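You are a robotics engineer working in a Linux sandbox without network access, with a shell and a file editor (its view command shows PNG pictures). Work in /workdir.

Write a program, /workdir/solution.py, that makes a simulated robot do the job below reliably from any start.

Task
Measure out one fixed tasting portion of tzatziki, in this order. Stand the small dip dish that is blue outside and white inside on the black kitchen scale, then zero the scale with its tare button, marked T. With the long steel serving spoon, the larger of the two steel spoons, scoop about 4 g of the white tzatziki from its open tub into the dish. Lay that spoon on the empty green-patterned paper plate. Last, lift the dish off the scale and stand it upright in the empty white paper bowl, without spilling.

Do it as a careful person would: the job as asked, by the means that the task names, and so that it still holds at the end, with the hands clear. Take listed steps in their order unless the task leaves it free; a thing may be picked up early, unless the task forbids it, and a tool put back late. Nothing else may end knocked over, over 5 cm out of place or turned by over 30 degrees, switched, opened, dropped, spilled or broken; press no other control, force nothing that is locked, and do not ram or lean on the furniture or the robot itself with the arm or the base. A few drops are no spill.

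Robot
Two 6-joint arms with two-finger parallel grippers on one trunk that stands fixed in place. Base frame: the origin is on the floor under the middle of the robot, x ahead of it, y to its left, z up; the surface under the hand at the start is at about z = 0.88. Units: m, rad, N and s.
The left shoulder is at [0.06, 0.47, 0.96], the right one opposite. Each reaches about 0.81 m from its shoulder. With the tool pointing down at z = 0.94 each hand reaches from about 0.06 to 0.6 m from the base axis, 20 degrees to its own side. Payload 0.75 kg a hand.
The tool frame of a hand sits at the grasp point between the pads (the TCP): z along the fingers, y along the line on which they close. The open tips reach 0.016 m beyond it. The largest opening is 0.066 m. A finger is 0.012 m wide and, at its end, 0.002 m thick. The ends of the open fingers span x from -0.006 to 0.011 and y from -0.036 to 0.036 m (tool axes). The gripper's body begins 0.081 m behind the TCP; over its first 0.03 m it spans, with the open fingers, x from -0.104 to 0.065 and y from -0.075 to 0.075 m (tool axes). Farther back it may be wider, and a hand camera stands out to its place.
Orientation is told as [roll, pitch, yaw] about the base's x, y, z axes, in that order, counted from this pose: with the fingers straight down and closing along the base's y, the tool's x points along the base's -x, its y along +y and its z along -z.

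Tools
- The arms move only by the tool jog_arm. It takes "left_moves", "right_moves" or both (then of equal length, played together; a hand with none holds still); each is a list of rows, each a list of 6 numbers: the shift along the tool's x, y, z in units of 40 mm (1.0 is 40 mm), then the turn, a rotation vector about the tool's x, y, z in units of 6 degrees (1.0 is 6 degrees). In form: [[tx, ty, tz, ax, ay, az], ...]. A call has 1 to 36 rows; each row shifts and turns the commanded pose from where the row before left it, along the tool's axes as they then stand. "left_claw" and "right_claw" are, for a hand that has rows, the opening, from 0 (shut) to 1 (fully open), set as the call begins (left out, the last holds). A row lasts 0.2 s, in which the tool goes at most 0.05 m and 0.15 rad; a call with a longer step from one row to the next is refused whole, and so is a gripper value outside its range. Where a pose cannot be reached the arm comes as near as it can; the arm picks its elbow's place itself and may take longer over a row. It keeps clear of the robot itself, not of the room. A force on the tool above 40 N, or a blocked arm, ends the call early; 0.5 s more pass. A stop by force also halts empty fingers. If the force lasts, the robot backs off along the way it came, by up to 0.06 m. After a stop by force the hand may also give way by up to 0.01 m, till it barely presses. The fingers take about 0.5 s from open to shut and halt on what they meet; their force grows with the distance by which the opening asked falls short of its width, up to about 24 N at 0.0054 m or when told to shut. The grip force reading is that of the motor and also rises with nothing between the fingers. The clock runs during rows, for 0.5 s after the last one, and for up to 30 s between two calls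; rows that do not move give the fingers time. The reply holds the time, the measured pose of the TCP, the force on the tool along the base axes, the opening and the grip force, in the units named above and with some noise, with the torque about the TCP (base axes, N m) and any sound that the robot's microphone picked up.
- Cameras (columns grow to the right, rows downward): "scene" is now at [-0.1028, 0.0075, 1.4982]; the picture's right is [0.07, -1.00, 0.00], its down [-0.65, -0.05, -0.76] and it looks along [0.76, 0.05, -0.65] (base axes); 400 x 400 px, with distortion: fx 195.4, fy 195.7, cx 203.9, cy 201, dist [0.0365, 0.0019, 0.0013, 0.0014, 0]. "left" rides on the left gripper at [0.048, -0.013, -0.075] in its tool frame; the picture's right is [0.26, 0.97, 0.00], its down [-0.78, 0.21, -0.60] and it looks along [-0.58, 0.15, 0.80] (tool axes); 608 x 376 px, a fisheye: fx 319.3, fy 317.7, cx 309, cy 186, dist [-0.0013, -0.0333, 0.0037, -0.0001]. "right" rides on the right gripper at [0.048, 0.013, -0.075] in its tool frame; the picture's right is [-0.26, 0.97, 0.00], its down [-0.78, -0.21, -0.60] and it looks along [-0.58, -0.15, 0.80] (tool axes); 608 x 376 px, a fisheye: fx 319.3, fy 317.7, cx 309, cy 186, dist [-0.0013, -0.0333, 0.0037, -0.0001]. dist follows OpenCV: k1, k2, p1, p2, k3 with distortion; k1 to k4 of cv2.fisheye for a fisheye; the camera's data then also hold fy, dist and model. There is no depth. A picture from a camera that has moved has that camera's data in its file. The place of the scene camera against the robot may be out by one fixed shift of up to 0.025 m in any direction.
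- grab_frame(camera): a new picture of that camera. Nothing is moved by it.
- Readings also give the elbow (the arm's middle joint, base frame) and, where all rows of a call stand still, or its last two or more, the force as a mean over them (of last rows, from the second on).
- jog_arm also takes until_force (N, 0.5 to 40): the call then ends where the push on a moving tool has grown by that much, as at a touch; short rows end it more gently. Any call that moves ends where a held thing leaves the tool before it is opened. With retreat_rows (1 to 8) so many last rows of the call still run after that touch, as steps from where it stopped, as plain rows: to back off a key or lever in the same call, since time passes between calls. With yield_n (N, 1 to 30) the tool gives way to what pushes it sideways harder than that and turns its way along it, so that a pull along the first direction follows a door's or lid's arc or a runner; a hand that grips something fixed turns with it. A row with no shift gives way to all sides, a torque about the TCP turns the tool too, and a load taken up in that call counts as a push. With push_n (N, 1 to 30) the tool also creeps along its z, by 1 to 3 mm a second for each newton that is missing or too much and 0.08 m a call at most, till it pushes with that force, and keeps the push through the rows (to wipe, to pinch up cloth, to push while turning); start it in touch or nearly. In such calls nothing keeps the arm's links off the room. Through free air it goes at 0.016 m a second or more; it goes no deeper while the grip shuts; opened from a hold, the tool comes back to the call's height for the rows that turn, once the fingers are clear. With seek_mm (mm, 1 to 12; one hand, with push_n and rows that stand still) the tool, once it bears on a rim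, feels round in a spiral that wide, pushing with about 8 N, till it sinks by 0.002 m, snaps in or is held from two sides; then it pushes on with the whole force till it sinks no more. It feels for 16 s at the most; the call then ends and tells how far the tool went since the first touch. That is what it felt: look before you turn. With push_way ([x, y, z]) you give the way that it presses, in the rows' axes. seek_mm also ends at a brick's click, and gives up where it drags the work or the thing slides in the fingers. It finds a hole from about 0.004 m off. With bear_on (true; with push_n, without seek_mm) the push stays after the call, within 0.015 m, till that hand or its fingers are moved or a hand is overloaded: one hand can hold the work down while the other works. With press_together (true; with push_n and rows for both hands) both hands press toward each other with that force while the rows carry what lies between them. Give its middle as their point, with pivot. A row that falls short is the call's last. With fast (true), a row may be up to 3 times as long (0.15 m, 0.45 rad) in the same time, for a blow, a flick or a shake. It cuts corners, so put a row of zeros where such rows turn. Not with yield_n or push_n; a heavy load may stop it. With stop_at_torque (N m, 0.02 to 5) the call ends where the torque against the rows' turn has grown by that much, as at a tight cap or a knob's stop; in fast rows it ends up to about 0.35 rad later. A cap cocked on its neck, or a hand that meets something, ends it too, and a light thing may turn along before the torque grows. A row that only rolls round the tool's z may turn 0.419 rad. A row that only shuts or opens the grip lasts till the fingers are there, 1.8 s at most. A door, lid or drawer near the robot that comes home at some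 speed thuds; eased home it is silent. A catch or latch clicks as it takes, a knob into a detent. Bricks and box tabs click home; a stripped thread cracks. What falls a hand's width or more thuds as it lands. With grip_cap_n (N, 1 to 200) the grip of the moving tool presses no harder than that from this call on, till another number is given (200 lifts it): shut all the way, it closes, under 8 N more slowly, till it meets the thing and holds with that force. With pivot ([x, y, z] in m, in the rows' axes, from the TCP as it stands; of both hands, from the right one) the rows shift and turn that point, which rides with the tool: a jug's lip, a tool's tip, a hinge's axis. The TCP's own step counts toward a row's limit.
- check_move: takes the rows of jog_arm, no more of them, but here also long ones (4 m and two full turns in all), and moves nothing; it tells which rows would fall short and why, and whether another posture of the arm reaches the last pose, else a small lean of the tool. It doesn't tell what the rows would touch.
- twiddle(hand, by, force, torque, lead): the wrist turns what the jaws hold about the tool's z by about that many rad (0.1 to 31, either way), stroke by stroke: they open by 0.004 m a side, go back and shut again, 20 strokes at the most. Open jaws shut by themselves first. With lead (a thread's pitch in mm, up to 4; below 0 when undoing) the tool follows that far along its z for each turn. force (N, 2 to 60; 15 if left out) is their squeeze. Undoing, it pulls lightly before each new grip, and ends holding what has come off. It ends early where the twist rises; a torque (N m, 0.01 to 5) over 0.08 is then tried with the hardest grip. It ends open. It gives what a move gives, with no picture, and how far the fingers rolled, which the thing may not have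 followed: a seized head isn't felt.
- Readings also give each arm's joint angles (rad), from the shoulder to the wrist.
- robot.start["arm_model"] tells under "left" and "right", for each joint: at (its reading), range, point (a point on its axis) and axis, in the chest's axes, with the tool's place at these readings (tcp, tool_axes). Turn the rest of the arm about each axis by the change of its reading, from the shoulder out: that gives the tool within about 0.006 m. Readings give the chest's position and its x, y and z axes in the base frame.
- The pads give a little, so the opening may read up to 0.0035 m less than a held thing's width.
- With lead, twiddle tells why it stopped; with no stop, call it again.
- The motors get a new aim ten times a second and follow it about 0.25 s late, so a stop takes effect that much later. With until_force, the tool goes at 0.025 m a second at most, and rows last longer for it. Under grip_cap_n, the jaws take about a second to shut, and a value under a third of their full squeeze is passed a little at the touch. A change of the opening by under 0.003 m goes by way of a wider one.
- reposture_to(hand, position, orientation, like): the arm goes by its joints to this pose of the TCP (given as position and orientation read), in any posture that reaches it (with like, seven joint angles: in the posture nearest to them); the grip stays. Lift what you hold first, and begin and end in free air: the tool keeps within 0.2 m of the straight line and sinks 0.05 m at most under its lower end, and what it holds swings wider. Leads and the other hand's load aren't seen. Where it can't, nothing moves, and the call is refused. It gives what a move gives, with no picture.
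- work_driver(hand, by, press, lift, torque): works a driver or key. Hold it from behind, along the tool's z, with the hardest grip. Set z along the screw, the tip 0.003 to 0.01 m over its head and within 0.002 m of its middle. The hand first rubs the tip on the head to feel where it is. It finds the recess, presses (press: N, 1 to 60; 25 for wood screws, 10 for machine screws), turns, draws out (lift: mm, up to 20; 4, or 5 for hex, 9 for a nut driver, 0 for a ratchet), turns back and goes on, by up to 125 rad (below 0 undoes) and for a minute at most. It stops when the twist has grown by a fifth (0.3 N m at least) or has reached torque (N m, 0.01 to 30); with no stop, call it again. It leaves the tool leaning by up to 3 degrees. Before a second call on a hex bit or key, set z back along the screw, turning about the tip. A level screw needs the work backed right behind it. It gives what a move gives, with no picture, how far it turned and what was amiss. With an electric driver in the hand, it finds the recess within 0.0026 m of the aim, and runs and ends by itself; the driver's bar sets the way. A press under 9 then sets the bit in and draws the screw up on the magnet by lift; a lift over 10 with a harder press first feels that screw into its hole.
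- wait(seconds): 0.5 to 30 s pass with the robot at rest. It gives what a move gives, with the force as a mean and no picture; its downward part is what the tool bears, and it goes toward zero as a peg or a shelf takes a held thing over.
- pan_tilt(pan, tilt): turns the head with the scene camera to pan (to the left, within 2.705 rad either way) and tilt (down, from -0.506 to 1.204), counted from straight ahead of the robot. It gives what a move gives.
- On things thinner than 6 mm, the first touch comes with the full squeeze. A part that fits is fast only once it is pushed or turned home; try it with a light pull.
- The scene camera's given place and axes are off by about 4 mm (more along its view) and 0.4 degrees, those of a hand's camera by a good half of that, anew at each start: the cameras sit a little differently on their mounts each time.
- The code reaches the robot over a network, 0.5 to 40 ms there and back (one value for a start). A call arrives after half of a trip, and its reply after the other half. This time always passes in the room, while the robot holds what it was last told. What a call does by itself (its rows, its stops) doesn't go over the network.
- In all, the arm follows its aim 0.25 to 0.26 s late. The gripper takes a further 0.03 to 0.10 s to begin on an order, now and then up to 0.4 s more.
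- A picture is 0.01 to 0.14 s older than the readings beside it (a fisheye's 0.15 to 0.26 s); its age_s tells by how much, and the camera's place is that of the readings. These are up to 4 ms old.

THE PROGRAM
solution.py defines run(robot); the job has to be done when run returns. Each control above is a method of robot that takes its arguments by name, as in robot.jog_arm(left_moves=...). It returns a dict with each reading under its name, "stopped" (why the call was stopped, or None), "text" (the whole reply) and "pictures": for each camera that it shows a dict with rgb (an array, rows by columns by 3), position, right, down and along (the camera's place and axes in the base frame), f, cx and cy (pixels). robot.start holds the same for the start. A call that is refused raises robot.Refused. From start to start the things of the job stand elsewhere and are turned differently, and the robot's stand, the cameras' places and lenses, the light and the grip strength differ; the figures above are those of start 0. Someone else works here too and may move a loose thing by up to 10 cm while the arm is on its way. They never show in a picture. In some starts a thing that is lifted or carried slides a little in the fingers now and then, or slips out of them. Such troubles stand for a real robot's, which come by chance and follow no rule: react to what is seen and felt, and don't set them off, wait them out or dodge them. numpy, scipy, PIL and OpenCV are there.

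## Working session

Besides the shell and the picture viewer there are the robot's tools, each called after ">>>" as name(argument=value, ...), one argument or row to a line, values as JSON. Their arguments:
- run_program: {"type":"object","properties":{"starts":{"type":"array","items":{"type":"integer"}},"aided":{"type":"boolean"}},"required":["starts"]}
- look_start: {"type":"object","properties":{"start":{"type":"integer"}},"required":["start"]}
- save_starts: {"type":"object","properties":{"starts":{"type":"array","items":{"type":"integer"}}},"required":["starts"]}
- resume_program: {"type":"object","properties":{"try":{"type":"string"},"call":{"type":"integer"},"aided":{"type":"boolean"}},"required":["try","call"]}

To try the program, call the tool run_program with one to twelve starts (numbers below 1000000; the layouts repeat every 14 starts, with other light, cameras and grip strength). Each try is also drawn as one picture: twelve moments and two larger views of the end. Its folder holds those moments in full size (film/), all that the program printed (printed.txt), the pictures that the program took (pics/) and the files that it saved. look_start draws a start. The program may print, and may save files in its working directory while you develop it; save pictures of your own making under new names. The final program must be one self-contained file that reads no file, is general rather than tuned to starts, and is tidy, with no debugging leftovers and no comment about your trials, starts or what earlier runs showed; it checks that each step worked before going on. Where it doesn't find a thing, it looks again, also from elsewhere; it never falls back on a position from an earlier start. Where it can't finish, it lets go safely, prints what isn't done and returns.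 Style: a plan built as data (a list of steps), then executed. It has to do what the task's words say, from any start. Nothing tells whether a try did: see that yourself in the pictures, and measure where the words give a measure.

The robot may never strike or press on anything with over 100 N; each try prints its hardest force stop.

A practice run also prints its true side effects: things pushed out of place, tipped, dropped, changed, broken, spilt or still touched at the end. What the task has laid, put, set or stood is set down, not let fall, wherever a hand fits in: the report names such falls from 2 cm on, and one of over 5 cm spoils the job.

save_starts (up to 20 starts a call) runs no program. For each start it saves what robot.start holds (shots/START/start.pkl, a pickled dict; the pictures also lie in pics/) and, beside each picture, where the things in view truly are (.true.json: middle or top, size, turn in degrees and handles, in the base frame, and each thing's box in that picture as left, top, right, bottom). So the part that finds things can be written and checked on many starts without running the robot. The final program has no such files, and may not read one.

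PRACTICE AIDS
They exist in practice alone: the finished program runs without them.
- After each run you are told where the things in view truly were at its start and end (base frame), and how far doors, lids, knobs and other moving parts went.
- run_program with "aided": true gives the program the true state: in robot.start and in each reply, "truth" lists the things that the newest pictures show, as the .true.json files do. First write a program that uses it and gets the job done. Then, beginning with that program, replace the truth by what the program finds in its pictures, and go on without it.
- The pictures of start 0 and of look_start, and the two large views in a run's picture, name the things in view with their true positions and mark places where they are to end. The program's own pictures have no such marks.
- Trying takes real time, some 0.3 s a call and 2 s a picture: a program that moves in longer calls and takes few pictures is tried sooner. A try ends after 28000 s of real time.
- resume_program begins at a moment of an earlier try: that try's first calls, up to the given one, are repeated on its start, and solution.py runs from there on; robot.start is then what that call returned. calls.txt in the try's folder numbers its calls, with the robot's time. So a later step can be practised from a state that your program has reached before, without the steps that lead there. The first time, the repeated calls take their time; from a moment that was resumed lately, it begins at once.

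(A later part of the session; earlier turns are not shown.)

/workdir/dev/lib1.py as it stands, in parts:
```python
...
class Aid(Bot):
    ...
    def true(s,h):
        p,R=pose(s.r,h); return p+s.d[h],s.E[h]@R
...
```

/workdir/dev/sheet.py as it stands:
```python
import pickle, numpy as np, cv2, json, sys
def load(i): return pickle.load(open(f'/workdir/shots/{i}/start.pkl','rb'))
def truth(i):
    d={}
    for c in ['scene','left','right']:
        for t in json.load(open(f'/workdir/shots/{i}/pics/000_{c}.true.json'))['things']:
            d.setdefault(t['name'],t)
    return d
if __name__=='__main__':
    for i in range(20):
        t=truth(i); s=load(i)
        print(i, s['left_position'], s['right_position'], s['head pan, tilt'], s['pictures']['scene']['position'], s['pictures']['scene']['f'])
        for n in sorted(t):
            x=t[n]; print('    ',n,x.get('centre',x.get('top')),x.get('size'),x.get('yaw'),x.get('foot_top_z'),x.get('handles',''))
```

```bash
cd /workdir/dev; cat src/d_world.py src/e_display.py; cat zdev.py; cat s.sh p.sh; cat xl.py
```

```text
# ---------------------------------------------------------------- where everything is

class World:
    """A Kalman filter over the things' poses, the cameras' mounts and the errors of the joint readings."""

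    JOINT_BIAS = np.radians([1.6, 1.3, 1.5, 2.6, 2.6, 2.8])
    JOINT_PLAY = np.radians([0.3, 0.4, 0.45, 0.6, 0.6, 0.6])
    RESTING = spread([0.2, 0.2, 0], [0, 0, 0.0005])
    SLIDE = spread(4, 0.004)

    def __init__(self, start):
        self.chains = {hand: Chain(start["arm_model"][hand], start["chest position"]) for hand in HANDS}
        self.errors = {f"{hand} {kind}": np.zeros(6) for hand in HANDS for kind in ("bias", "play")}
        names = [*self.errors, *SHAPES, "scene camera", "left camera", "right camera"]
        self.block = {name: slice(6 * i, 6 * i + 6) for i, name in enumerate(names)}
        self.covariance = np.zeros((6 * len(names), 6 * len(names)))
        self.parent, self.local, self.joints, self.opening = {}, {}, {}, {}
        self.read(start)
        self.set_scene_camera(start["pictures"]["scene"])
        for hand in HANDS:
            self.forget(f"{hand} bias", self.JOINT_BIAS)
            self.forget(f"{hand} play", self.JOINT_PLAY)
            mount = inverse(self.pose(hand)) @ self.given_pose(start["pictures"][hand])
            self.place(f"{hand} camera", mount, spread(0.3, 0.002), hand)
            self.place(f"{hand} fingers", np.eye(4), spread(0.05, 0.0002), hand)

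    @staticmethod
    def given_pose(data):
        return pose_of_axes([data["right"], data["down"], data["along"]], data["position"])

    def set_scene_camera(self, data):
        self.place("scene camera", self.given_pose(data), spread(0.4, 0.011))

    def forget(self, name, deviations):
        block = self.block[name]
        self.covariance[block], self.covariance[:, block] = 0, 0
        self.loosen(name, deviations)

    def loosen(self, name, deviations):
        self.covariance[self.block[name], self.block[name]] += np.diag(deviations ** 2)

    def place(self, name, frame, deviations, parent=None):
        self.parent[name], self.local[name] = parent, frame
        self.forget(name, deviations)

    def stand(self, name, frame, height, within):
        """Notes that a thing rests upright near this pose, at the given height."""
        yaw = 0 if name in ROUND else 1.5 * within / 0.003
        self.place(name, pose(about("z", bearing(frame[:3, 0])), [*frame[:2, 3], height]),
                   self.RESTING + spread([0, 0, yaw], [within, within, 0]))

    def hold(self, name, hand, frame):
        """Notes that a thing has this pose in a hand's tool."""
        self.place(name, frame, np.zeros(6), hand)

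    def allow_slide(self, name, deviations):
        """Allows that a held thing has turned about the pinch and slid in it."""
        lever = np.eye(6)
        lever[3:, :3] = np.cross(np.eye(3), self.local[name][:3, 3]).T
        self.covariance[self.block[name], self.block[name]] += lever @ np.diag(deviations ** 2) @ lever.T

    def read(self, reply):
        """Takes in new readings; the play of an arm's joints is the less known the farther it has moved."""
        for hand in HANDS:
            joints = np.array(reply[f"{hand}_joint angles"])[self.chains[hand].used]
            travel = np.linalg.norm(joints - self.joints.get(hand, joints))
            if travel > 0.003:
                keep, name = np.exp(-travel / 1.2), f"{hand} play"
                self.errors[name] *= keep
                self.covariance[self.block[name]] *= keep
                self.covariance[:, self.block[name]] *= keep
                self.loosen(name, self.JOINT_PLAY * np.sqrt(1 - keep ** 2))
            self.joints[hand], self.opening[hand] = joints, reply[f"{hand}_width"]

    def joint_error(self, hand):
        return self.errors[f"{hand} bias"] + self.errors[f"{hand} play"]

    def links(self, hand):
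        return self.chains[hand].forward(self.joints[hand] + self.joint_error(hand))

    def pose(self, name):
        if name in HANDS:
            return self.links(name)[0]
        return self.pose(self.parent[name]) @ self.local[name] if name else np.eye(4)

    def position(self, name, point=(0, 0, 0)):
        return carry(self.pose(name), point)

    def motion(self, name, point):
        """The twist of a frame at a point, per unit of each error in the filter."""
        slope = np.zeros((6, len(self.covariance)))
        if name in HANDS:
            _, points, axes = self.links(name)
            for kind in ("bias", "play"):
                slope[:, self.block[f"{name} {kind}"]] = np.hstack([axes, np.cross(axes, point - points)]).T
        elif name:
            slope = self.motion(self.parent[name], point)
            axes = self.pose(self.parent[name])[:3, :3].T
            slope[:, self.block[name]] = np.block([[axes, np.cross(axes, point - self.position(name))],
                                                   [0 * axes, axes]]).T
        return slope

    def relative(self, name, base):
        """A frame's pose in another one, and its twist there per unit of each error."""
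        origin, back = self.position(name), inverse(self.pose(base))
        slope = np.kron(np.eye(2), back[:3, :3]) @ (self.motion(name, origin) - self.motion(base, origin))
        return back @ self.pose(name), slope

    def equations(self, sightings, camera):
        slopes, misfits = [], []
        for sighting in sightings:
            frame, slope = self.relative(sighting.name, camera)
            slopes.append(sighting.weights @ slope)
            misfits.append(sighting.misfit + sighting.weights @ twist_between(sighting.frame, frame))
        slopes = np.vstack(slopes)
        return slopes, np.concatenate(misfits), slopes @ self.covariance @ slopes.T + np.eye(len(slopes))

    def agreeing(self, sightings, camera):
        """Those of the sightings that fit best with each other and with what is known."""
        if not sightings:
            return []
        _, misfit, scatter = self.equations(sightings, camera)

        def merit(chosen):
            rows = np.repeat(chosen, 6)
            surprise = misfit[rows] @ np.linalg.solve(scatter[rows][:, rows], misfit[rows])
            return sum(30 * s.support for s in itertools.compress(sightings, chosen)) - surprise

        return list(itertools.compress(sightings, max(itertools.product((False, True), repeat=len(sightings)), key=merit)))

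    def fuse(self, sightings, camera):
        if not sightings:
            return
        total = np.zeros(len(self.covariance))
        for _ in range(3):
            slope, misfit, scatter = self.equations(sightings, camera)
            gain = np.linalg.solve(scatter, slope @ self.covariance).T
            step = gain @ (slope @ total - misfit) - total
            total += step
            for name in self.errors:
                self.errors[name] += step[self.block[name]]
            for name in self.local:
                self.local[name] = nudged(self.local[name], step[self.block[name]])
        self.covariance -= gain @ slope @ self.covariance
        self.covariance = (self.covariance + self.covariance.T) / 2

    def picture(self, data, view):
        """The picture, with the parts marked that the robot itself covers."""
        picture, back = Picture(data), inverse(self.pose(f"{view} camera"))
        for hand in HANDS:
            if hand == view:
                picture.cover_fingers(hand, self.opening[hand])
                continue
            tool, points, _ = self.links(hand)
            links = [(points[1], points[2], 0.04), (points[2], points[4], 0.035), (points[4], points[5], 0.04),
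                     (*carry(tool, [(0, -0.05, -0.095), (0, 0.05, -0.095)]), 0.033)]
            for y in (-self.opening[hand] / 2, self.opening[hand] / 2):
                links.append((*carry(tool, [(0, y + np.copysign(0.01, y), -0.06), (0, y, 0.005)]), 0.013))
            for start, end, radius in links:
                picture.cover_link(carry(back, start), carry(back, end), radius)
        return picture

    def sight(self, picture, name, camera):
        frame, slope = self.relative(name, camera)
        if picture.in_view(name, frame) > 0.3:
            sighting = picture.find(name, frame, slope @ self.covariance @ slope.T)
            if sighting.support > 0.55:
                return sighting
        return None

    def notice_slide(self, picture, name, camera):
        """Allows for a slide of a held thing if its outline is then met clearly better."""
        steady, covariance = self.sight(picture, name, camera), self.covariance.copy()
        self.allow_slide(name, self.SLIDE)
        slid = self.sight(picture, name, camera)
        if not slid or slid.support < max(0.68, steady.support + 0.08 if steady else 0):
            self.covariance = covariance

    def observe(self, picture, view, names):
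        """Takes in a picture; gives the sightings of those things that are where they were expected."""
        camera, found = f"{view} camera", {}
        for name in names:
            if self.parent.get(name) and view in HANDS:
                self.notice_slide(picture, name, camera)
        for _ in range(2):
            sightings = [self.sight(picture, name, camera) for name in names if name in self.local and name not in found]
            agreeing = self.agreeing([s for s in sightings if s], camera)
            self.fuse(agreeing, camera)
            found.update({s.name: s for s in agreeing})
            if not agreeing:
                break
        return found

    def observe_fingers(self, picture, hand):
        """Corrects a hand camera's mount by the open fingers' tips; tells whether they showed clearly."""
        name, camera = f"{hand} fingers", f"{hand} camera"
        frame, slope = self.relative(name, camera)
        sighting = Picture(picture.data).find(name, frame, slope @ self.covariance @ slope.T)
        clear = self.agreeing([sighting], camera) if sighting.support > 0.85 else []
        self.fuse(clear, camera)
        return bool(clear)

    def search(self, picture, view, name, middle, reach, height=TABLE):
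        """Looks for a resting thing anywhere within reach (x, y) of middle and notes it; tells whether it shows."""
        camera = f"{view} camera"
        eye, back = self.position(camera), inverse(self.pose(camera))
        middle = np.array([*middle[:2], height])
        step = 3 * np.linalg.norm(middle - eye) / picture.data["f"]
        step = max(step, np.sqrt(reach[0] * reach[1]) / 55)
        shifts = np.array(list(itertools.product(*(np.arange(-r, r, step) for r in reach), [0])))
        if name in ROUND:
            yaws = np.radians(bearing((middle + shifts - eye).T) - bearing(middle - eye))
        else:
            turns = np.arange(-np.pi, np.pi, max(step, 0.009) / 0.09)
            yaws, shifts = np.repeat(turns, len(shifts)), np.tile(shifts, (len(turns), 1))
        twists = np.c_[yaws[:, None] * back[:3, 2], shifts @ back[:3, :3].T]
        slack = 1.2 * step * picture.data["f"] / np.linalg.norm(middle - eye)
        scores = picture.scores(name, back @ pose(position=middle), twists, slack, dark_ground=True)
        before = dict(self.local), dict(self.parent), self.covariance.copy()
        candidates, tries = [], 0
        for _ in range(150):
            best = np.argmax(scores)
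            if scores[best] < 0.4 or tries == 8:
                break
            frame = pose(turn(yaws[best] * UP), middle + shifts[best])
            scores[(np.abs(shifts - shifts[best]).max(1) < 1.5 * step) & (np.cos(yaws - yaws[best]) > 0.95)] = 0
            if picture.in_view(name, back @ frame) > 0.6 and picture.resembles(name, back @ frame):
                tries += 1
                self.stand(name, frame, height, step)
                sighting = self.sight(picture, name, camera)
                if sighting and picture.resembles(name, sighting.frame):
                    candidates.append(sighting)
        self.local, self.parent, self.covariance = before
        best = max(candidates, key=lambda s: s.support, default=None)
        if best is None or best.support < (0.8 if name in ROUND else 0.6):
            return False
        self.stand(name, self.pose(camera) @ best.frame, height, 0.03)
        self.fuse([best], camera)
        return True


# ---------------------------------------------------------------- the scale's display

GLYPHS = {  # strokes, in thirds of a mm from the top middle of a character's place
    "0": [[(0, 10), (6, 12), (10, 20), (11, 29), (10, 38), (6, 46), (0, 48), (-6, 46), (-10, 38), (-11, 29),
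           (-10, 20), (-6, 12), (0, 10)]],
    "1": [[(-9, 17), (1, 10), (1, 47)], [(-10, 48), (12, 48)]],
    "2": [[(-10, 18), (-7, 12), (0, 10), (7, 12), (10, 19), (7, 27), (-7, 39), (-11, 48), (12, 48)]],
    "3": [[(-10, 17), (-7, 12), (0, 10), (7, 12), (10, 19), (6, 26), (-2, 28), (7, 30), (11, 38), (7, 46), (0, 48),
           (-8, 46), (-11, 41)]],
    "4": [[(7, 48), (7, 10), (4, 10), (-13, 38), (14, 38)]],
    "5": [[(10, 10), (-8, 10), (-9, 28), (1, 24), (8, 27), (11, 36), (8, 45), (0, 48), (-8, 46), (-11, 41)]],
    "6": [[(9, 15), (6, 11), (0, 10), (-7, 14), (-10, 28), (-8, 43), (0, 48), (8, 44), (11, 36), (8, 27), (1, 25),
           (-9, 30)]],
    "7": [[(-12, 10), (11, 10), (11, 13), (2, 27), (-2, 38), (-3, 48)]],
    "8": [[(0, 28), (-7, 26), (-10, 19), (-7, 12), (0, 10), (7, 12), (10, 19), (7, 26), (0, 28), (-8, 31), (-11, 38),
           (-8, 46), (0, 48), (8, 46), (11, 38), (8, 31), (0, 28)]],
    "9": [[(-9, 43), (-6, 47), (0, 48), (7, 44), (10, 30), (8, 15), (0, 10), (-8, 14), (-11, 22), (-8, 31), (-1, 33),
           (9, 28)]],
    "g": [[(11, 21), (11, 52), (8, 60), (0, 62), (-9, 58)],
          [(10, 27), (0, 20), (-8, 23), (-12, 34), (-8, 45), (0, 48), (10, 41)]],
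}


def ink(levels, blur):
    levels = cv2.GaussianBlur(np.float32(levels), (0, 0), blur)
    return cv2.resize(levels - cv2.GaussianBlur(levels, (0, 0), 10), None, fx=0.5, fy=0.5)


def lettering(grams):
    page, digits = np.full((72, 180), 255, np.uint8), str(grams)
    left = 78 - 17.5 * len(digits)
    for i, character in enumerate(digits + "g"):
        strokes = [np.int32(2 * (np.array(stroke) + (left + 35 * i + 20 * (character == "g"), 0)))
                   for stroke in GLYPHS[character]]
        cv2.polylines(page, strokes, False, 0, 7, cv2.LINE_AA, 1)
    return ink(page, 2.5)[2:-2, 7:-7]


def read_display(picture, frame):
    """The grams shown by the scale that has this pose in the camera, or None if they aren't clear."""
    across, upward = np.meshgrid(np.linspace(30, -30, 180), np.linspace(12, -12, 72))
    pixels = picture.pixels(carry(frame, np.dstack([upward - 85.6, across, 0 * across + 17.7]) / 1000))
    if picture.free[picture.cells(pixels[:, 20:-20])].mean() < 0.9:
        return None
    levels = picture.sample(np.float32(picture.data["rgb"]).mean(2), pixels)
    shown = np.pad(ink(levels[3:-3, 6:-6], 1), ((4, 4), (0, 0)))
    matches = [cv2.matchTemplate(shown, lettering(grams), cv2.TM_CCOEFF_NORMED).max() for grams in range(100)]
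    second, best = np.argsort(matches)[-2:]
    picture.note = levels, best, matches[best], second, matches[second]
    return int(best) if matches[best] > 0.75 and matches[best] - matches[second] > 0.008 else None

# ======== dev wrapper
import time as _time, pickle, base64
_T0=_time.time()
import base64, traceback, sys
np.set_printoptions(precision=1,suppress=True,linewidth=200)
_NAMES={'plate':'paper plate','bowl':'paper bowl','tub':'tzatziki tub','dish':'dip dish','scale':'kitchen scale','spoon':'serving spoon'}
LOG=[]; SEEN={}
def _true(n,t):
    c=np.array(t['centre']); yaw=t['yaw']+(90 if n=='scale' else 0)
    if n=='spoon':
        R=about('z',yaw)@about('y',t.get('tilt',0)); return pose(R,c-R@[0,0,.0105])
    return pose(about('z',yaw),[c[0],c[1],c[2]-.015 if n=='dish' else TABLE])
class Spy:
    def __init__(s,robot,calls=0): s.robot=robot; s.start=robot.start; s.Refused=robot.Refused; s.calls=calls; s.truth={}; s.time=robot.start.get('time',0); s.last=robot.start
    def __getattr__(s,name):
        def f(**k):
            r=getattr(s.robot,name)(**k); s.calls+=1
            if 'time' in r: s.time=r['time']; s.last=r
            if name=='grab_frame':
                s.truth={t['name']:t for t in r.get('truth') or []}
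                for n in('paper plate','paper bowl','tzatziki tub','kitchen scale','dip dish','serving spoon'):
                    if n in s.truth:
                        c=np.array(s.truth[n]['centre']); o=SEEN.get(n); SEEN[n]=c
                        if o is not None and np.abs(o-c).max()>.004 and max(o[2],c[2])<{'dip dish':.9,'serving spoon':.895}.get(n,1): print('  !!MOVED',n,o*1000,(c-o)*1000,s.truth[n].get('yaw'))
            if r.get('stopped'): print('  STOPPED',s.calls,r['stopped'])
            return r
        return f
def _state(w): return pickle.dumps({k:v for k,v in w.__dict__.items() if k!='chains'})
_look=Body.look
def look(self,view,names=THINGS):
    before=_state(self.world); pic,seen=_look(self,view,names); w=self.world; spy=self.robot; out=[]
    for n in names:
        if n not in w.local: continue
        v=pic.in_view(n,w.relative(n,view+' camera')[0])
        if n not in seen and v<.3: continue
        s=f'{n}:{seen[n].support:.2f}' if n in seen else f'[{n} {v:.1f}]'
        t=spy.truth.get(_NAMES[n]); ts=spy.truth.get('kitchen scale') or getattr(self,'_ts',None); self._ts=ts
        if t and ts and n in('dish','spoon') :
            off=(w.position('scale')-_true('scale',ts)[:3,3]); T=_true(n,t)
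            if n=='spoon':
                e=twist_between(T@SPOON_TIP,w.pose(n)@SPOON_TIP); s+=f'(tip{(e[3:]-off)*1000} yaw{np.degrees(e[2]):.1f} pitch{-np.degrees(np.arcsin(w.pose(n)[2,0])):.1f}/{t.get("tilt",0)})'
            else: s+=f'({(w.position(n)-T[:3,3]-off)*1000} tilt{np.degrees(np.arccos(min(1,w.pose(n)[2,2]))):.0f}/{t.get("tilt",0)})'
        out.append(s)
    print(f'  L{len(LOG)} c{spy.calls} t{spy.time:.0f} {view}',' '.join(out))
    LOG.append(dict(view=view,data=dict(pic.data),before=before,after=_state(w),truth=spy.truth,seen=list(seen),call=spy.calls,time=spy.time))
    return pic,seen
Body.look=look
_move=Body.move
def move(self,hand,*goals,grip=np.eye(4),**k):
    c=self.robot.calls; _move(self,hand,*goals,grip=grip,**k); m=twist_between(goals[-1],self.world.pose(hand)@grip); r=self.robot.last
    if VERBOSE: print(f'    m c{self.robot.calls} {hand} n{self.robot.calls-c} to{goals[-1][:3,3]*1000} miss{m[3:]*1000}{np.degrees(m[:3])} w{self.world.opening[hand]*1000:.1f} F{r[hand+"_wrist_force"]}')
Body.move=move
_ns=World.notice_slide
def ns(self,picture,name,camera):
    c=self.covariance.trace(); _ns(self,picture,name,camera)
    if self.covariance.trace()>c: print('  SLIDE',name,camera)
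World.notice_slide=ns
_search=World.search
def search(self,picture,view,name,*a):
    old=self.position(name) if name in self.local else np.zeros(3); r=_search(self,picture,view,name,*a)
    print('  SEARCH',view,name,r and (self.position(name)*1000,(self.position(name)-old)*1000 if old.any() else ''))
    if LOG: LOG[-1]['after']=_state(self); LOG[-1]['seen']+=[name] if r else []
    return r
World.search=search
_rd=read_display
def read_display(p,f):
    p.note=None; r=_rd(p,f); LOG[-1]['display']=p.note; print('  display',r,p.note and '(%d %.2f, %d %.2f)'%p.note[1:]); return r
def checkpoint(job,tag):
    b=job.body; st=dict(tag=tag,calls=b.robot.calls,world=_state(job.world),chains={h:c.__dict__ for h,c in job.world.chains.items()},
        body={k:v for k,v in b.__dict__.items() if k not in('robot','world')},job={k:v for k,v in job.__dict__.items() if k not in('body','world')})
    pickle.dump(st,open(f'state_{b.robot.calls}.pkl','wb')); print('## checkpoint',tag,'call',b.robot.calls,'t',b.robot.time,'real %.0f'%(_time.time()-_T0))
def restore(robot,st):
    job=Job.__new__(Job); b=Body.__new__(Body); w=World.__new__(World)
    w.__dict__.update(pickle.loads(st['world'])); w.chains={}
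    for h,d in st['chains'].items(): w.chains[h]=Chain.__new__(Chain); w.chains[h].__dict__.update(d)
    b.__dict__.update(st['body']); b.world=w; b.robot=Spy(robot,st['calls']); job.__dict__.update(st['job']); job.body=b; job.world=w
    return job
def _wrap(name):
    f=getattr(Job,name)
    def g(job,*a,**k):
        checkpoint(job,name); return f(job,*a,**k)
    setattr(Job,name,g); return f,g
_sub=dict(_wrap(n) for n in ['survey','move_dish','tare','measure_out','take_spoon','draw_spoon_to','scoop','drain','pour','empty_spoon','lay_spoon','set_spoon_down','set_dish_down'] if hasattr(Job,n))
PLAN=[(p[0],_sub.get(p[1],p[1]),*p[2:]) for p in PLAN]
def dry_measure(job,wanted):
    checkpoint(job,'measure'); job.take_spoon(); job.locate('tub'); job.watch_display()
    yaw=job.go_over("tub",(28,LEVEL),.034,.08); job.move_tip(job.tip_over("tub",yaw,28,.034,.056),speed=.03,within=.004); job.look_at_spoon()
    job.move_tip(job.tip_over("tub",yaw,23,.03,.08),speed=.03)
    yaw=job.go_over("dish",(LEVEL,38),.012,.072); st=job.steepest('dish',yaw,48); print('  DISH yaw',yaw,'steepest',st)
    for p in (26,st):
        lo,hi=(job.tip_over("dish",yaw,p-b,.012,.068) for b in (7,0)); job.move_tip(lo,speed=.05); job.move_tip(hi,hi,hi,lo,speed=.11); job.glance()
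    job.move_tip(job.tip_over("dish",yaw,LEVEL,.02,.08)); job.spoon_laden=True; job.weigh()
DRY=False
_run=run; VERBOSE=True; RESUME=None; FIRST=0; LAST=99; EXPERIMENT=None
def run(robot):
    global PLAN,Job
    full=PLAN; real=Job
    try:
        if DRY: PLAN=[(p[0],dry_measure,4) if 'scoop' in p[0] else p for p in PLAN]
        PLAN=PLAN[FIRST:LAST]
        if RESUME:
            job=restore(robot,pickle.loads(base64.b64decode(RESUME)))
            if EXPERIMENT: return EXPERIMENT(job)
            init=Job.__init__; Job.__init__=lambda s,r: s.__dict__.update(job.__dict__)
            _run(job.body.robot)
        elif EXPERIMENT: EXPERIMENT(Job(Spy(robot)))
        else: _run(Spy(robot))
    except Exception: traceback.print_exc(file=sys.stdout)
    finally:
        PLAN=full; pickle.dump(LOG,open('log.pkl','wb')); print('END real %.0f'%(_time.time()-_T0)); print('.'*1900)
#!/bin/bash
# s.sh RUNPREFIX : short digest of a batch
for d in $(ls -d /workdir/runs/$1_start* | sort -t t -k3 -n); do echo "=== $(basename $d) $(grep -E '^END' $d/printed.txt)"; grep -E "Trying|Not done|!!MOVED|SLIDE|STOPPED|Error|DISH|${2:-zzzz}" $d/printed.txt | sed -E 's/ +/ /g; s/\[ /[/g' | cut -c1-170 | head -${3:-14}; done
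#!/bin/bash
# p.sh RUN [from-pattern]
grep -v '^\.\.\.' /workdir/runs/$1/printed.txt | sed -E 's/ +/ /g; s/\[ /[/g; s/ \]/]/g' | awk -v p="${2:-.}" '$0~p{f=1} f' | sed -E "s/ F\[.*//; s/dish:[0-9.]+\([^)]*\)/dish/" | cut -c1-230

def rd(job,n=1,dt=.5):
    out=[]
    for i in range(n):
        pic=job.world.picture(job.body.robot.grab_frame(camera='right')['pictures']['right'],'right')
        out.append(_rd(pic,job.world.relative('scale','right camera')[0]))
        if i<n-1: job.body.wait(dt)
    return out
def tru(job,cam='right'):
    r=job.body.robot.grab_frame(camera=cam); t={x['name']:x for x in r['truth']}; s=t.get('serving spoon'); tb=t.get('tzatziki tub')
    return s and ((_true('spoon',s)@SPOON_TIP)[:3,3]*1000,s.get('tilt'),tb and tb['centre'])
def dump(job):
    job.travel(job.tip_over("dish", -25, 15, 0.012, 0.075)); job.body.robot.grab_frame(camera='right')
    job.move_tip(job.tip_over("dish", -25, 50, 0.0, 0.068),speed=.04,within=.02); job.body.wait(8)
    job.move_tip(job.tip_over("dish", -25, 15, 0.012, 0.08),within=.02); job.body.wait(2)
    job.travel(job.tip_over("tub", -15, 24, 0.036, 0.08),.1); return rd(job)
def inhand(job,cam='right'):
    r=job.body.robot.grab_frame(camera=cam); t={x['name']:x for x in r['truth']}; s=t.get('serving spoon')
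    if not s: return
    S=inverse(job.world.pose('left'))@_true('spoon',s); E=job.world.local['spoon']
    return 'true',carry(S,HANDLE_END)*1000,'est',carry(E,HANDLE_END)*1000,'w',job.world.opening['left']
def T(job,p,z,x=.034,yaw=-15,roll=0): return job.tip_over("tub", yaw, p, x, z)@pose(about('x',roll))
def D(job,p,z,x=.012,yaw=-20): return job.tip_over("dish", yaw, p, x, z)
def scoop(job,p=26,z=.031,s=.15,p2=20):
    job.move_tip(T(job,p,.07),within=.004,speed=.05); job.look_at_spoon(); job.move_tip(T(job,p,z),speed=.025,within=.006); job.body.wait(1.5); t=tru(job)
    job.move_tip(T(job,p2,.075),speed=s,within=.03); job.move_tip(T(job,15,.08),speed=.03,within=.03); job.body.wait(4); return t
```

```bash
cd /workdir/dev; nproc; free -g | head -2; ./p.sh 038_start10 "checkpoint set_dish_down" | head -20; echo ......; ./p.sh 038_start10 "checkpoint lay_spoon" | sed -n '/checkpoint move_dish/,$p' | head -30
```

```text
2
               total        used        free      shared  buff/cache   available
Mem:               3           0           3           0           0           3
## checkpoint set_dish_down call 27 t 33.1 real 85
 m c28 right n1 to[651.6 -196.6 906.] miss[0.3 0.5 -0.2][-0.1 -0.3 0.4] w8.7
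 m c29 right n1 to[651.6 -196.6 896.] miss[0.4 0.3 3.5][0.3 -0.6 -0.] w8.7
 m c31 right n1 to[593.4 -214. 961.7] miss[-0.7 0.8 -5.6][-0.5 0.9 0.] w22.9
 m c33 right n1 to[593.4 -214. 1021.7] miss[-1.6 -0.1 -0.1][0.5 0.2 -0.1] w65.5
 L10 c34 t44 right plate:1.00 tub:0.97 dish scale:0.87 spoon:0.70(tip[-2.1 -1.7 -0.1] yaw0.5 pitch-0.0/0)
## checkpoint tare call 34 t 43.6 real 117
 L11 c35 t44 scene plate:1.00 bowl:1.00 tub:0.99 dish scale:0.83 spoon:0.62(tip[-1.9 -1.6 -0.3] yaw0.5 pitch-0.0/0)
 m c36 right n1 to[547.9 -252.4 1001.6] miss[1.7 -0.4 2.6][0.1 -0.3 0.1] w65.5
 L12 c37 t49 right [bowl 0.3] dish scale:0.92
 m c38 right n1 to[548.4 -252.4 951.5] miss[0.5 0.3 3.1][0.4 -0.6 -0.3] w65.5
 L13 c39 t50 right bowl:0.78 dish scale:0.82
 m c42 right n2 to[548.9 -253.3 910.5] miss[-0.2 -0.3 -0.3][0. 0. 0.2] w0.0
 m c43 right n1 to[548.9 -253.3 896.5] miss[1.4 -0.4 3.2][-0.5 -0.3 0.2] w0.0
 m c44 right n1 to[548.9 -253.3 971.5] miss[-1.1 -0.3 -9.8][-0.3 1.1 -0.1] w0.0
 m c46 right n1 to[475.3 -328.7 1088.5] miss[0.6 -0.1 2.5][0.4 -0.3 -0.1] w66.1
 L14 c47 t62 right scale:0.85
 display 0 (0 0.95, 8 0.86)
## checkpoint measure call 47 t 62.4 real 151
## checkpoint take_spoon call 47 t 62.4 real 151
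......
## checkpoint move_dish call 117 t 165.5 real 423
 L39 c118 t166 scene plate:0.98 bowl:1.00 tub:0.99 dish scale:0.83 spoon:0.80(tip[-2.6 -3.1 -0.9] yaw-0.0 pitch5.5/6)
 L40 c119 t166 scene plate:0.98 bowl:1.00 tub:0.99 dish scale:0.83 spoon:0.78(tip[-2.5 -3. -1.1] yaw0.0 pitch5.5/6)
Trying to stand the dish in the bowl: the right arm can't reach there.
## checkpoint move_dish call 120 t 167.4 real 427
 L41 c121 t167 scene plate:0.98 bowl:1.00 tub:0.99 dish scale:0.83 spoon:0.81(tip[-2.7 -3.1 -0.9] yaw0.0 pitch5.5/6)
 L42 c122 t167 scene plate:0.98 bowl:1.00 tub:0.99 dish scale:0.83 spoon:0.79(tip[-2.7 -3. -0.9] yaw0.0 pitch5.5/6)
Trying to stand the dish in the bowl: the right arm can't reach there.
## checkpoint move_dish call 123 t 169.3 real 431
 L43 c124 t169 scene plate:0.98 bowl:1.00 tub:0.99 dish scale:0.82 spoon:0.82(tip[-2.7 -3. -0.9] yaw0.0 pitch5.4/6)
 L44 c125 t169 scene plate:0.98 bowl:1.00 tub:0.99 dish scale:0.82 spoon:0.79(tip[-2.6 -3. -1.] yaw-0.0 pitch5.5/6)
Trying to stand the dish in the bowl: the right arm can't reach there.
## checkpoint move_dish call 126 t 171.1 real 435
 L45 c127 t171 scene plate:0.98 bowl:1.00 tub:0.99 dish scale:0.84 spoon:0.78(tip[-2.6 -2.9 -1.1] yaw-0.0 pitch5.5/6)
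 L46 c128 t171 scene plate:0.98 bowl:1.00 tub:0.99 dish scale:0.82 spoon:0.80(tip[-2.6 -2.9 -1.1] yaw0.0 pitch5.5/6)
Trying to stand the dish in the bowl: the right arm can't reach there.
Not done: stand the dish in the bowl; take the hands away.
END real 439
```

```bash
cd /workdir/dev; for s in 2 3 11; do ./p.sh 038_start$s "checkpoint lay_spoon" | sed -n '/checkpoint set_dish_down/,$p' | head -14; echo; done; cat r1.py
```

```text
## checkpoint set_dish_down call 148 t 201.9 real 509
 m c153 right n5 to[299.5 -342.7 891.] miss[-1.4 0.9 -4.2][-0.6 0.6 0.1] w7.5
 m c155 right n2 to[299.5 -342.7 881.] miss[-2. -1.4 0.7][0.4 -0.3 -0.] w7.5
 m c157 right n1 to[233.5 -336.9 947.8] miss[-6.9 -2.8 -0.9][-0.1 0.8 0.7] w23.5
 m c159 right n1 to[233.5 -336.9 1007.8] miss[-7. -2.8 -0.8][0.3 0.9 0.7] w66.0
 !!MOVED paper bowl [310. -340. 901.] [-16. -1. 0.] -88.0
 L51 c160 t216 right plate:0.94 [bowl 0.6] tub:0.94 dish scale:0.70
 m c161 right n1 to[226. -340. 1060.] miss[-3.3 -2.2 0.1][-0.3 0.1 0.2] w66.0
 m c162 right n1 to[270. -420. 1120.] miss[10.9 -4.9 -6.7][3.2 0.7 1.9] w66.0
END real 547

## checkpoint set_dish_down call 134 t 182.7 real 467
 m c135 right n1 to[308.6 -242.8 891.2] miss[0.3 1.2 1.7][0.2 -0.1 -0.3] w8.6
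 m c138 right n3 to[308.6 -242.8 881.2] miss[1.5 0.5 3.][0.5 -0.2 0.1] w8.4
 m c140 right n1 to[248.1 -241. 943.5] miss[-1.9 -2.5 -4.7][-0.9 0.5 -0.5] w23.3
 m c142 right n1 to[248.1 -241. 1003.5] miss[0.1 -0.7 -2.][-0.2 0.2 0.1] w65.6
 !!MOVED paper bowl [310. -240. 901.] [-21. -4. 0.] -92.0
 L46 c143 t195 right plate:1.00 [bowl 0.5] tub:0.98 dish scale:0.70
 m c144 right n1 to[247.5 -243.5 1060.] miss[-0.4 0.8 -0.8][-0. -0.1 -0.3] w65.6
 m c145 right n1 to[270. -420. 1120.] miss[3.6 -0.8 -1.9][0.4 0.6 0.1] w65.6
END real 504

## checkpoint set_dish_down call 142 t 193.7 real 574
 m c143 right n1 to[306.3 -389.4 890.8] miss[-0.2 -0.6 -1.4][0. 0.4 -0.2] w7.1
 m c144 right n1 to[306.3 -389.4 880.8] miss[1.7 0.4 1.7][0.1 -0.4 -0.] w7.1
 m c146 right n1 to[250. -375.1 945.7] miss[-2. -0.6 -0.1][-0. 0.2 0.2] w23.1
 m c148 right n1 to[250. -375.1 1005.7] miss[-0.5 -0.9 -0.3][0.1 0.4 -0.] w66.0
 !!MOVED paper bowl [310. -390. 901.] [-12. 4. 0.] -90.0
 L49 c149 t204 right [bowl 0.5] tub:0.93 dish scale:0.65
 m c150 right n1 to[249.3 -376.1 1060.] miss[0.4 -1.8 -2.1][-0.1 -0.4 -0.2] w66.0
 m c151 right n1 to[270. -420. 1120.] miss[2.7 2.5 0.5][0.4 0.7 0.2] w66.0
END real 637

from off import *
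import json
st=pickle.load(open('/workdir/runs/035_start1/state_91.pkl','rb')); w=World(load(1)); w.__dict__.update(pickle.loads(st['world']))
tip=w.local['spoon']@SPOON_TIP; ch=w.chains['left']; j0=w.joints['left']; print(tip, j0, ch.limits)
def row(pos,yaw,beyond,h,pitches):
    j=j0; out=[]
    for p in pitches:
        j2=ch.solve(heading(yaw,p,[*(pos+ahead(yaw,beyond))[:2],TABLE+h])@inverse(tip),j)
        if j2 is None: out.append(None); continue
        j=j2; pts=ch.forward(j)[1]; out.append((np.linalg.norm(pts[4]-pts[1]),np.degrees(j[4]),np.degrees(j[3])))
    return out
for s in (1,3,10,11,2):
    t={x['name']:x for x in json.load(open(f'/workdir/shots/{s}/pics/000_scene.true.json'))['things']}
    for n,pos in(('dish',np.array(t['kitchen scale']['centre'])+[.018,0,0]),('tub',np.array(t['tzatziki tub']['centre']))):
        print(s,n,pos)
        for yaw in (-75,-60,-45,-30,-15,0):
            print('  ',yaw,' | '.join('   --        ' if r is None else '%.3f %3d %4d'%r for r in row(pos,yaw,.012,.066,(15,25,35,45,55,65))))
```

```bash
cd /workdir/dev; for s in 2 3 10 11; do echo == $s; ./p.sh 038_start$s "checkpoint take_spoon" | grep -E "^ (L[0-9]|SLIDE)|Trying" | sed -E 's/(plate|bowl|tub|scale):[0-9.]+ ?//g; s/\[(plate|bowl|tub|scale|dish) [0-9.]+\] ?//g; s/dish //' | cut -c1-110 | sed -n '7,34p'; done
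```

```text
== 2
 L26 c76 t93 left spoon:0.91(tip[0.1 0.2 -2.7] yaw-0.5 pitch12.7/12)
 L27 c77 t93 right 
 L28 c78 t93 scene spoon:0.57(tip[2.8 -0.5 -2.8] yaw-0.6 pitch12.7/12)
 L29 c81 t99 left spoon:0.87(tip[-1.3 0.9 -1.5] yaw0.5 pitch28.7/28)
 L30 c82 t99 right spoon:0.84(tip[0.8 -0.2 -2.9] yaw0.9 pitch28.9/28)
 L31 c86 t103 left spoon:0.76(tip[0.9 -1.5 -1.2] yaw-0.5 pitch27.4/27)
 L32 c87 t103 right spoon:0.76(tip[1.5 -2.3 -1.5] yaw-0.6 pitch27.3/27)
 L33 c91 t111 left spoon:0.78(tip[0.8 1.7 -0.1] yaw-0.0 pitch13.8/14)
 SLIDE spoon right camera
 L34 c92 t111 right spoon:0.86(tip[8.1 5.8 0.3] yaw2.4 pitch13.1/14)
 L35 c96 t116 right 
 L36 c99 t122 right 
 L37 c101 t125 right 
 L38 c105 t131 left spoon:0.87(tip[3.4 -0.2 1.9] yaw1.7 pitch12.8/14)
 L39 c106 t131 right spoon:0.71(tip[6. -1.6 1.5] yaw1.4 pitch13.1/14)
 L40 c111 t145 scene spoon:0.72(tip[8.7 10.7 -3.7] yaw5.3 pitch13.7/14)
 SLIDE spoon left camera
 L41 c114 t153 left spoon:0.87(tip[7.4 0.9 0.1] yaw2.5 pitch22.2/23)
 L42 c115 t153 right spoon:0.80(tip[6.2 0.5 -0.1] yaw2.3 pitch22.2/23)
 L43 c126 t176 scene spoon:0.87(tip[5.5 -0.8 -0.7] yaw-0.4 pitch6.0/6)
 L44 c127 t176 scene spoon:0.86(tip[5.9 -0.6 -1.3] yaw-0.4 pitch6.3/6)
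 L45 c128 t176 scene spoon:0.84(tip[6.2 -0.3 -1.9] yaw-0.3 pitch6.5/6)
 L46 c131 t183 right spoon:0.88(tip[6.5 -0.2 -2.4] yaw-0.4 pitch6.9/6)
 L47 c134 t185 right 
 SLIDE right camera
 L48 c143 t195 right 
 L49 c147 t202 right dish
 L50 c148 t202 scene ([1.7 0.4 -2.1] tilt3/5) spoon:0.85(tip[5. -0.3 -2.2] yaw-0.2 pitch6.8/6)
== 3
 L21 c64 t80 left spoon:0.79(tip[2.8 0.9 -2.1] yaw-1.1 pitch13.4/13)
 L22 c65 t80 right 
 L23 c66 t80 scene [spoon 0.9](tip[2.8 0.8 -2.1] yaw-1.1 pitch13.4/13)
 L24 c69 t86 left spoon:0.79(tip[0.2 -0.4 -0.9] yaw-1.3 pitch28.5/28)
 SLIDE spoon right camera
 L25 c70 t86 right spoon:0.74(tip[-4.2 -18.9 0.1] yaw-5.9 pitch28.4/28)
 SLIDE spoon left camera
 L26 c74 t91 left spoon:0.88(tip[0.9 -3. 0.9] yaw-2.5 pitch27.6/28)
 L27 c75 t91 right spoon:0.77(tip[1.6 -3.1 0.8] yaw-2.3 pitch27.7/28)
 L28 c79 t98 left spoon:0.66(tip[-1.6 1.6 1.3] yaw-2.0 pitch14.3/15)
 L29 c80 t98 right spoon:0.81(tip[0.6 -0. 0.8] yaw-2.0 pitch14.3/15)
 L30 c85 t104 right 
 L31 c88 t110 right 
 L32 c90 t113 right 
 L33 c93 t118 left spoon:0.83(tip[2.8 -4.9 -0.2] yaw-2.5 pitch13.6/14)
 L34 c94 t118 right spoon:0.80(tip[3.8 -5.6 -0.4] yaw-2.5 pitch13.7/14)
 L35 c99 t132 scene spoon:0.70(tip[4.4 -1.3 -3.2] yaw-2.1 pitch14.7/15)
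 L36 c102 t139 left spoon:0.76(tip[11.2 -5. -0.5] yaw-1.9 pitch22.4/22)
 L37 c103 t139 right spoon:0.66(tip[11.6 -4.2 1.3] yaw-1.9 pitch22.4/23)
 L38 c114 t161 scene spoon:0.92(tip[10.5 -1.1 -1.1] yaw-1.5 pitch6.0/6)
 L39 c115 t161 scene spoon:0.92(tip[10.5 -1. -1.3] yaw-1.4 pitch6.1/6)
 L40 c116 t161 scene spoon:0.92(tip[10.4 -1. -1.3] yaw-1.4 pitch6.1/6)
 L41 c119 t166 right spoon:0.89(tip[9.8 -1.4 -1.9] yaw-1.4 pitch6.6/6)
 L42 c121 t167 right 
 L43 c129 t176 right 
 L44 c133 t183 right dish
 L45 c134 t183 scene ([-1.7 3.1 1.2] tilt1/2) spoon:0.92(tip[9.5 -1.4 -1.7] yaw-1.4 pitch6.5/6)
 L46 c143 t195 right 
== 10
 L21 c64 t84 left spoon:0.84(tip[-4.2 -1.2 -2.6] yaw-0.2 pitch12.7/12)
 L22 c65 t84 right 
 L23 c66 t84 scene spoon:0.65(tip[-4.8 -1.3 -2.6] yaw-0.3 pitch12.7/12)
 L24 c69 t90 left spoon:0.91(tip[-4.6 4.8 -0.3] yaw2.2 pitch28.7/28)
 L25 c70 t90 right spoon:0.69(tip[-0.6 2.3 -2.5] yaw2.0 pitch28.7/28)
 L26 c73 t93 left spoon:0.79(tip[-1.4 1.3 -1.] yaw1.2 pitch28.0/28)
 L27 c74 t93 right ([0.7 0.1 -0.6] tilt0/0) spoon:0.81(tip[-1.3 1.6 -0.8] yaw1.1 pitch28.0/28)
 L28 c78 t100 left spoon:0.82(tip[1. 3.6 -2.4] yaw0.8 pitch13.8/13)
 L29 c79 t100 right spoon:0.81(tip[0.5 3.7 -2.5] yaw0.7 pitch13.8/13)
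 L30 c86 t109 right 
 L31 c89 t113 right 
 L32 c91 t115 right 
 L33 c95 t122 left spoon:0.76(tip[-1.1 0.5 1.1] yaw0.9 pitch12.6/13)
 SLIDE spoon right camera
 L34 c96 t122 right spoon:0.84(tip[-3.9 -15.9 2.2] yaw-2.0 pitch11.5/13)
 L35 c102 t135 scene spoon:0.75(tip[2. -1.3 -1.9] yaw-0.3 pitch13.8/14)
 L36 c105 t143 left spoon:0.80(tip[-0.4 -1.4 1.3] yaw1.2 pitch22.1/23)
 L37 c106 t143 right 
 L38 c117 t166 scene spoon:0.81(tip[-2.1 -3. -1.2] yaw-0.1 pitch5.6/6)
 L39 c118 t166 scene spoon:0.80(tip[-2.6 -3.1 -0.9] yaw-0.0 pitch5.5/6)
 L40 c119 t166 scene spoon:0.78(tip[-2.5 -3. -1.1] yaw0.0 pitch5.5/6)
Trying to stand the in the bowl: the right arm can't reach there.
 L41 c121 t167 scene spoon:0.81(tip[-2.7 -3.1 -0.9] yaw0.0 pitch5.5/6)
 L42 c122 t167 scene spoon:0.79(tip[-2.7 -3. -0.9] yaw0.0 pitch5.5/6)
Trying to stand the in the bowl: the right arm can't reach there.
 L43 c124 t169 scene spoon:0.82(tip[-2.7 -3. -0.9] yaw0.0 pitch5.4/6)
 L44 c125 t169 scene spoon:0.79(tip[-2.6 -3. -1.] yaw-0.0 pitch5.5/6)
Trying to stand the in the bowl: the right arm can't reach there.
== 11
 L24 c71 t87 left spoon:0.78(tip[-3.1 -0. -3.] yaw-0.2 pitch9.0/9)
 L25 c72 t87 right 
 L26 c73 t87 scene [spoon 0.9](tip[-3.1 0.9 -3.1] yaw-0.2 pitch9.0/9)
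 SLIDE spoon left camera
 L27 c76 t93 left spoon:0.81(tip[-5.6 2.2 -0.8] yaw-0.5 pitch28.5/27)
 L28 c77 t93 right spoon:0.88(tip[-0.6 -1.3 -4.4] yaw-0.3 pitch28.7/27)
 SLIDE spoon left camera
 L29 c80 t97 left spoon:0.79(tip[1.2 4.4 0.1] yaw1.7 pitch27.0/27)
 L30 c81 t97 right spoon:0.79(tip[1.6 3.6 -0.3] yaw1.8 pitch26.8/27)
 SLIDE spoon left camera
 L31 c85 t104 left spoon:0.88(tip[0. -1. -1.6] yaw-0.0 pitch16.3/16)
 L32 c86 t104 right spoon:0.92(tip[0.1 -0.1 -0.9] yaw-0.4 pitch16.4/16)
 L33 c91 t110 right 
 L34 c95 t116 right 
 L35 c97 t119 right 
Trying to give what is left on the spoon back to the tub: the left arm fell short.
 SLIDE spoon left camera
 L36 c103 t131 left spoon:0.84(tip[-1.4 0.8 -4.1] yaw-0.1 pitch17.5/16)
 L37 c104 t131 right 
 L38 c110 t144 scene spoon:0.74(tip[7.9 7.7 -9.4] yaw3.8 pitch13.8/12)
 L39 c113 t153 left spoon:0.57(tip[-11.1 12.5 -2.7] yaw4.4 pitch22.0/21)
 L40 c114 t153 right 
 L41 c125 t173 scene spoon:0.88(tip[-3.2 1.7 -2.1] yaw1.0 pitch6.5/6)
 L42 c126 t173 scene spoon:0.87(tip[-2. 1.8 -3.4] yaw0.9 pitch7.1/6)
 L43 c127 t173 scene spoon:0.87(tip[-1.6 1.9 -4.1] yaw0.9 pitch7.3/6)
 L44 c129 t178 right spoon:0.83(tip[-1.9 1.8 -2.9] yaw0.9 pitch7.2/6)
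 L45 c131 t180 right 
 L46 c138 t188 right 
```

```bash
cd /workdir/dev; cat v.py; cat off.py
```

```text
from off import *
L=pickle.load(open(f'/workdir/runs/{sys.argv[1]}/log.pkl','rb')); w=World(load(int(sys.argv[1].split('start')[1])%14))
st=sorted(glob.glob(f'/workdir/runs/{sys.argv[1]}/state_*.pkl'))
if st:
    for h,d in pickle.load(open(st[0],'rb'))['chains'].items(): w.chains[h].__dict__.update(d)
def get(i,k='after'):
    r=L[i]; w.__dict__.update(pickle.loads(r[k])); return r,w.picture(r['data'],r['view'])
if __name__=='__main__':
    ims=[]
    for i in eval(sys.argv[2]):
        if i>=len(L): break
        r,pic=get(i); names=['none'] if 'raw' in sys.argv else None
        if 'raw' in sys.argv: pic.free[:]=1
        if r['view']=='scene':
            c=pic.pixels(carry(inverse(w.pose('scene camera')),[.42,.05,.9])); x,y=np.clip((c*2.5-[304,188]).astype(int),0,[392,624]); im=draw(w,pic,'scene',r['seen'],2.5,names)[y:y+376,x:x+608].copy()
        else: im=draw(w,pic,r['view'],r['seen'],1,names)
        cv2.putText(im,f"{i} {r['view']}",(5,20),0,.6,(255,255,0),2); ims.append(im)
    sheet(ims,3 if len(ims)>4 else 2,'a.png')
import sys,pickle,time,glob
sys.path.insert(0,'/workdir/dev')
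src=''.join(open(f).read() for f in sorted(glob.glob('/workdir/dev/src/[a-y]_*.py')))
exec(compile(src,'SRC','exec'))
open('/tmp/src.py','w').write(src)
from sheet import load,truth
from fit import sheet
np.set_printoptions(precision=2,suppress=True,linewidth=200)
NAMES={'plate':'paper plate','bowl':'paper bowl','tub':'tzatziki tub','dish':'dip dish','scale':'kitchen scale','spoon':'serving spoon'}
def true_pose(n,t):
    c=np.array(t['centre']); yaw=t['yaw']+(90 if n=='scale' else 0)
    if n=='spoon' and t.get('tilt'):
        R=about('z',yaw)@about('y',t['tilt']); return pose(R,c-R@[0,0,.0105])
    z=t['foot_top_z'][0]+.001 if 'foot_top_z' in t and n=='dish' and c[2]>.9 else TABLE
    if n=='dish': z=c[2]-.015
    return pose(about('z',yaw),[c[0],c[1],z])
def draw(w,pic,view,found={},z=1,names=None):
    im=cv2.resize(pic.data['rgb'],None,fx=z,fy=z,interpolation=cv2.INTER_CUBIC)
    m=cv2.resize(pic.free,None,fx=z,fy=z,interpolation=cv2.INTER_NEAREST)
    im[m==0]=(im[m==0]*.8+np.array([0,0,30])).astype(np.uint8)
    for n in names or THINGS:
        if n not in w.local: continue
        f=w.relative(n,view+' camera')[0]
        for u in pic.pixels(carry(f,outline(n,f)[0])):
            if np.abs(u).max()<3000: cv2.circle(im,tuple(int(round((v+.5)*z-.5)) for v in u),1,(0,255,0) if n in found else (255,0,0),-1)
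    return im
```

```bash
cd /workdir/dev; ./p.sh 038_start11 "L31 " | head -36; grep -E "^ *(9[0-9]|10[0-3])[ :.]" /workdir/runs/038_start11/calls.txt | cut -c1-260 | head -16
```

```text
 L31 c85 t104 left dish scale:0.71 spoon:0.88(tip[0. -1. -1.6] yaw-0.0 pitch16.3/16)
 L32 c86 t104 right [plate 0.3] tub:0.72 dish scale:0.84 spoon:0.92(tip[0.1 -0.1 -0.9] yaw-0.4 pitch16.4/16)
 m c88 left n2 to[504. -255.8 952.] miss[0.2 1. -0.7][-0.1 0. 0.1] w1.4
 DISH yaw -45.0 steepest 40
 m c89 left n1 to[504. -255.8 948.] miss[5.5 1.5 -4.9][0.3 -0.7 0.9] w1.4
 m c90 left n1 to[504. -255.8 948.] miss[1.3 0.5 7.1][-0.5 -0. 0.1] w1.4
 L33 c91 t110 right scale:0.72
 display 0 (0 0.90, 9 0.82)
 m c93 left n2 to[504. -255.9 948.] miss[2.3 -0.6 1.7][-0.2 -0.3 0.4] w1.4
 m c94 left n1 to[504. -255.9 948.] miss[0.7 0.5 -10.4][0.8 0.5 -0.] w1.5
 L34 c95 t116 right scale:0.70
 display 0 (0 0.93, 8 0.85)
 m c96 left n1 to[509.6 -261.6 960.] miss[-8. 8.4 -16.][2.4 2. -0.2] w1.4
 L35 c97 t119 right scale:0.71
 display 0 (0 0.91, 8 0.84)
## checkpoint empty_spoon call 97 t 118.8 real 297
 m c98 left n1 to[501.6 -253.2 995.] miss[1.6 -1.3 -7.][0.5 -0.3 0.2] w1.4
Trying to give what is left on the spoon back to the tub: the left arm fell short.
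 m c101 right n1 to[355.8 -329. 1060.] miss[-0.2 -1.4 -0.1][-0.2 -0.1 0.1] w66.0
 m c102 right n1 to[270. -420. 1120.] miss[0.5 -0. 0.6][0. -0.3 -0.1] w66.0
## checkpoint empty_spoon call 102 t 130.6 real 324
 SLIDE spoon left camera
 L36 c103 t131 left tub:0.96 spoon:0.84(tip[-1.4 0.8 -4.1] yaw-0.1 pitch17.5/16)
 L37 c104 t131 right bowl:1.00 scale:0.90
 m c106 left n2 to[571.7 -92.9 965.] miss[0.4 -0.4 0.9][-0.4 0.2 -0.] w1.4
 m c107 left n1 to[556.1 -77.3 952.] miss[-12.6 -1.6 -10.1][0.7 1.3 -1.2] w1.4
 m c108 left n1 to[556.1 -77.3 952.] miss[1.1 0.4 0.4][-0.1 -0.1 0.3] w1.4
 m c109 left n1 to[571.7 -92.9 970.] miss[0.6 -7.6 8.1][-0.5 -0.4 -0.7] w1.5
## checkpoint lay_spoon call 109 t 144.1 real 377
 L38 c110 t144 scene plate:0.98 bowl:1.00 tub:0.71 dish scale:0.81 spoon:0.74(tip[7.9 7.7 -9.4] yaw3.8 pitch13.8/12)
## checkpoint take_spoon call 110 t 144.1 real 379
 m c111 left n1 to[568.3 -105.5 995.] miss[-1.7 1.1 -8.][0.4 0.3 0.1] w1.5
 m c112 left n1 to[448.8 327.8 995.] miss[-6.2 5. 1.][0.1 0.4 0.4] w1.4
 L39 c113 t153 left plate:0.98 spoon:0.57(tip[-11.1 12.5 -2.7] yaw4.4 pitch22.0/21)
 L40 c114 t153 right bowl:1.00 scale:0.80
 m c115 left n1 to[448.9 327.6 930.] miss[1.1 0.7 0.9][0.1 0.2 0.2] w1.5
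90 109.9 s jog_arm
91 109.9 s grab_frame
92 112.6 s jog_arm
93 113.9 s jog_arm
94 115.9 s jog_arm
95 115.9 s grab_frame
96 118.8 s jog_arm
97 118.8 s grab_frame
98 120.9 s jog_arm
99 124.2 s jog_arm
100 125.7 s wait
101 126.7 s jog_arm
102 130.6 s jog_arm
103 130.7 s grab_frame
```

```bash
cd /workdir/dev; python3 - <<'E'
import json
for s in range(14):
    t={x['name']:x for x in json.load(open(f'/workdir/shots/{s}/pics/000_scene.true.json'))['things']}
    print(s,' '.join(f"{n.split()[-1]}({t[n]['centre'][0]:.2f},{t[n]['centre'][1]:.2f},{t[n]['yaw']:.0f})" for n in t))
E
ls /workdir/runs/037_start1; cat /workdir/runs/037_start1/*.txt | tail -5 | cut -c1-300
```

```text
calls.txt
film
film.png
log.pkl
pics
printed.txt
solution.py
state_103.pkl
state_112.pkl
back [4] | sim 126 real 237
high [4] | sim 128 real 252
away [4, 3] | sim 134 real 354
## checkpoint away call 112 t 133.8
............................................................................................................................................................................................................................................................................................................Traceback (most recent call last):
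  File "<stdin>", line 4, in <module>
  File "<stdin>", line 4, in <genexpr>
KeyError: 'centre'
```

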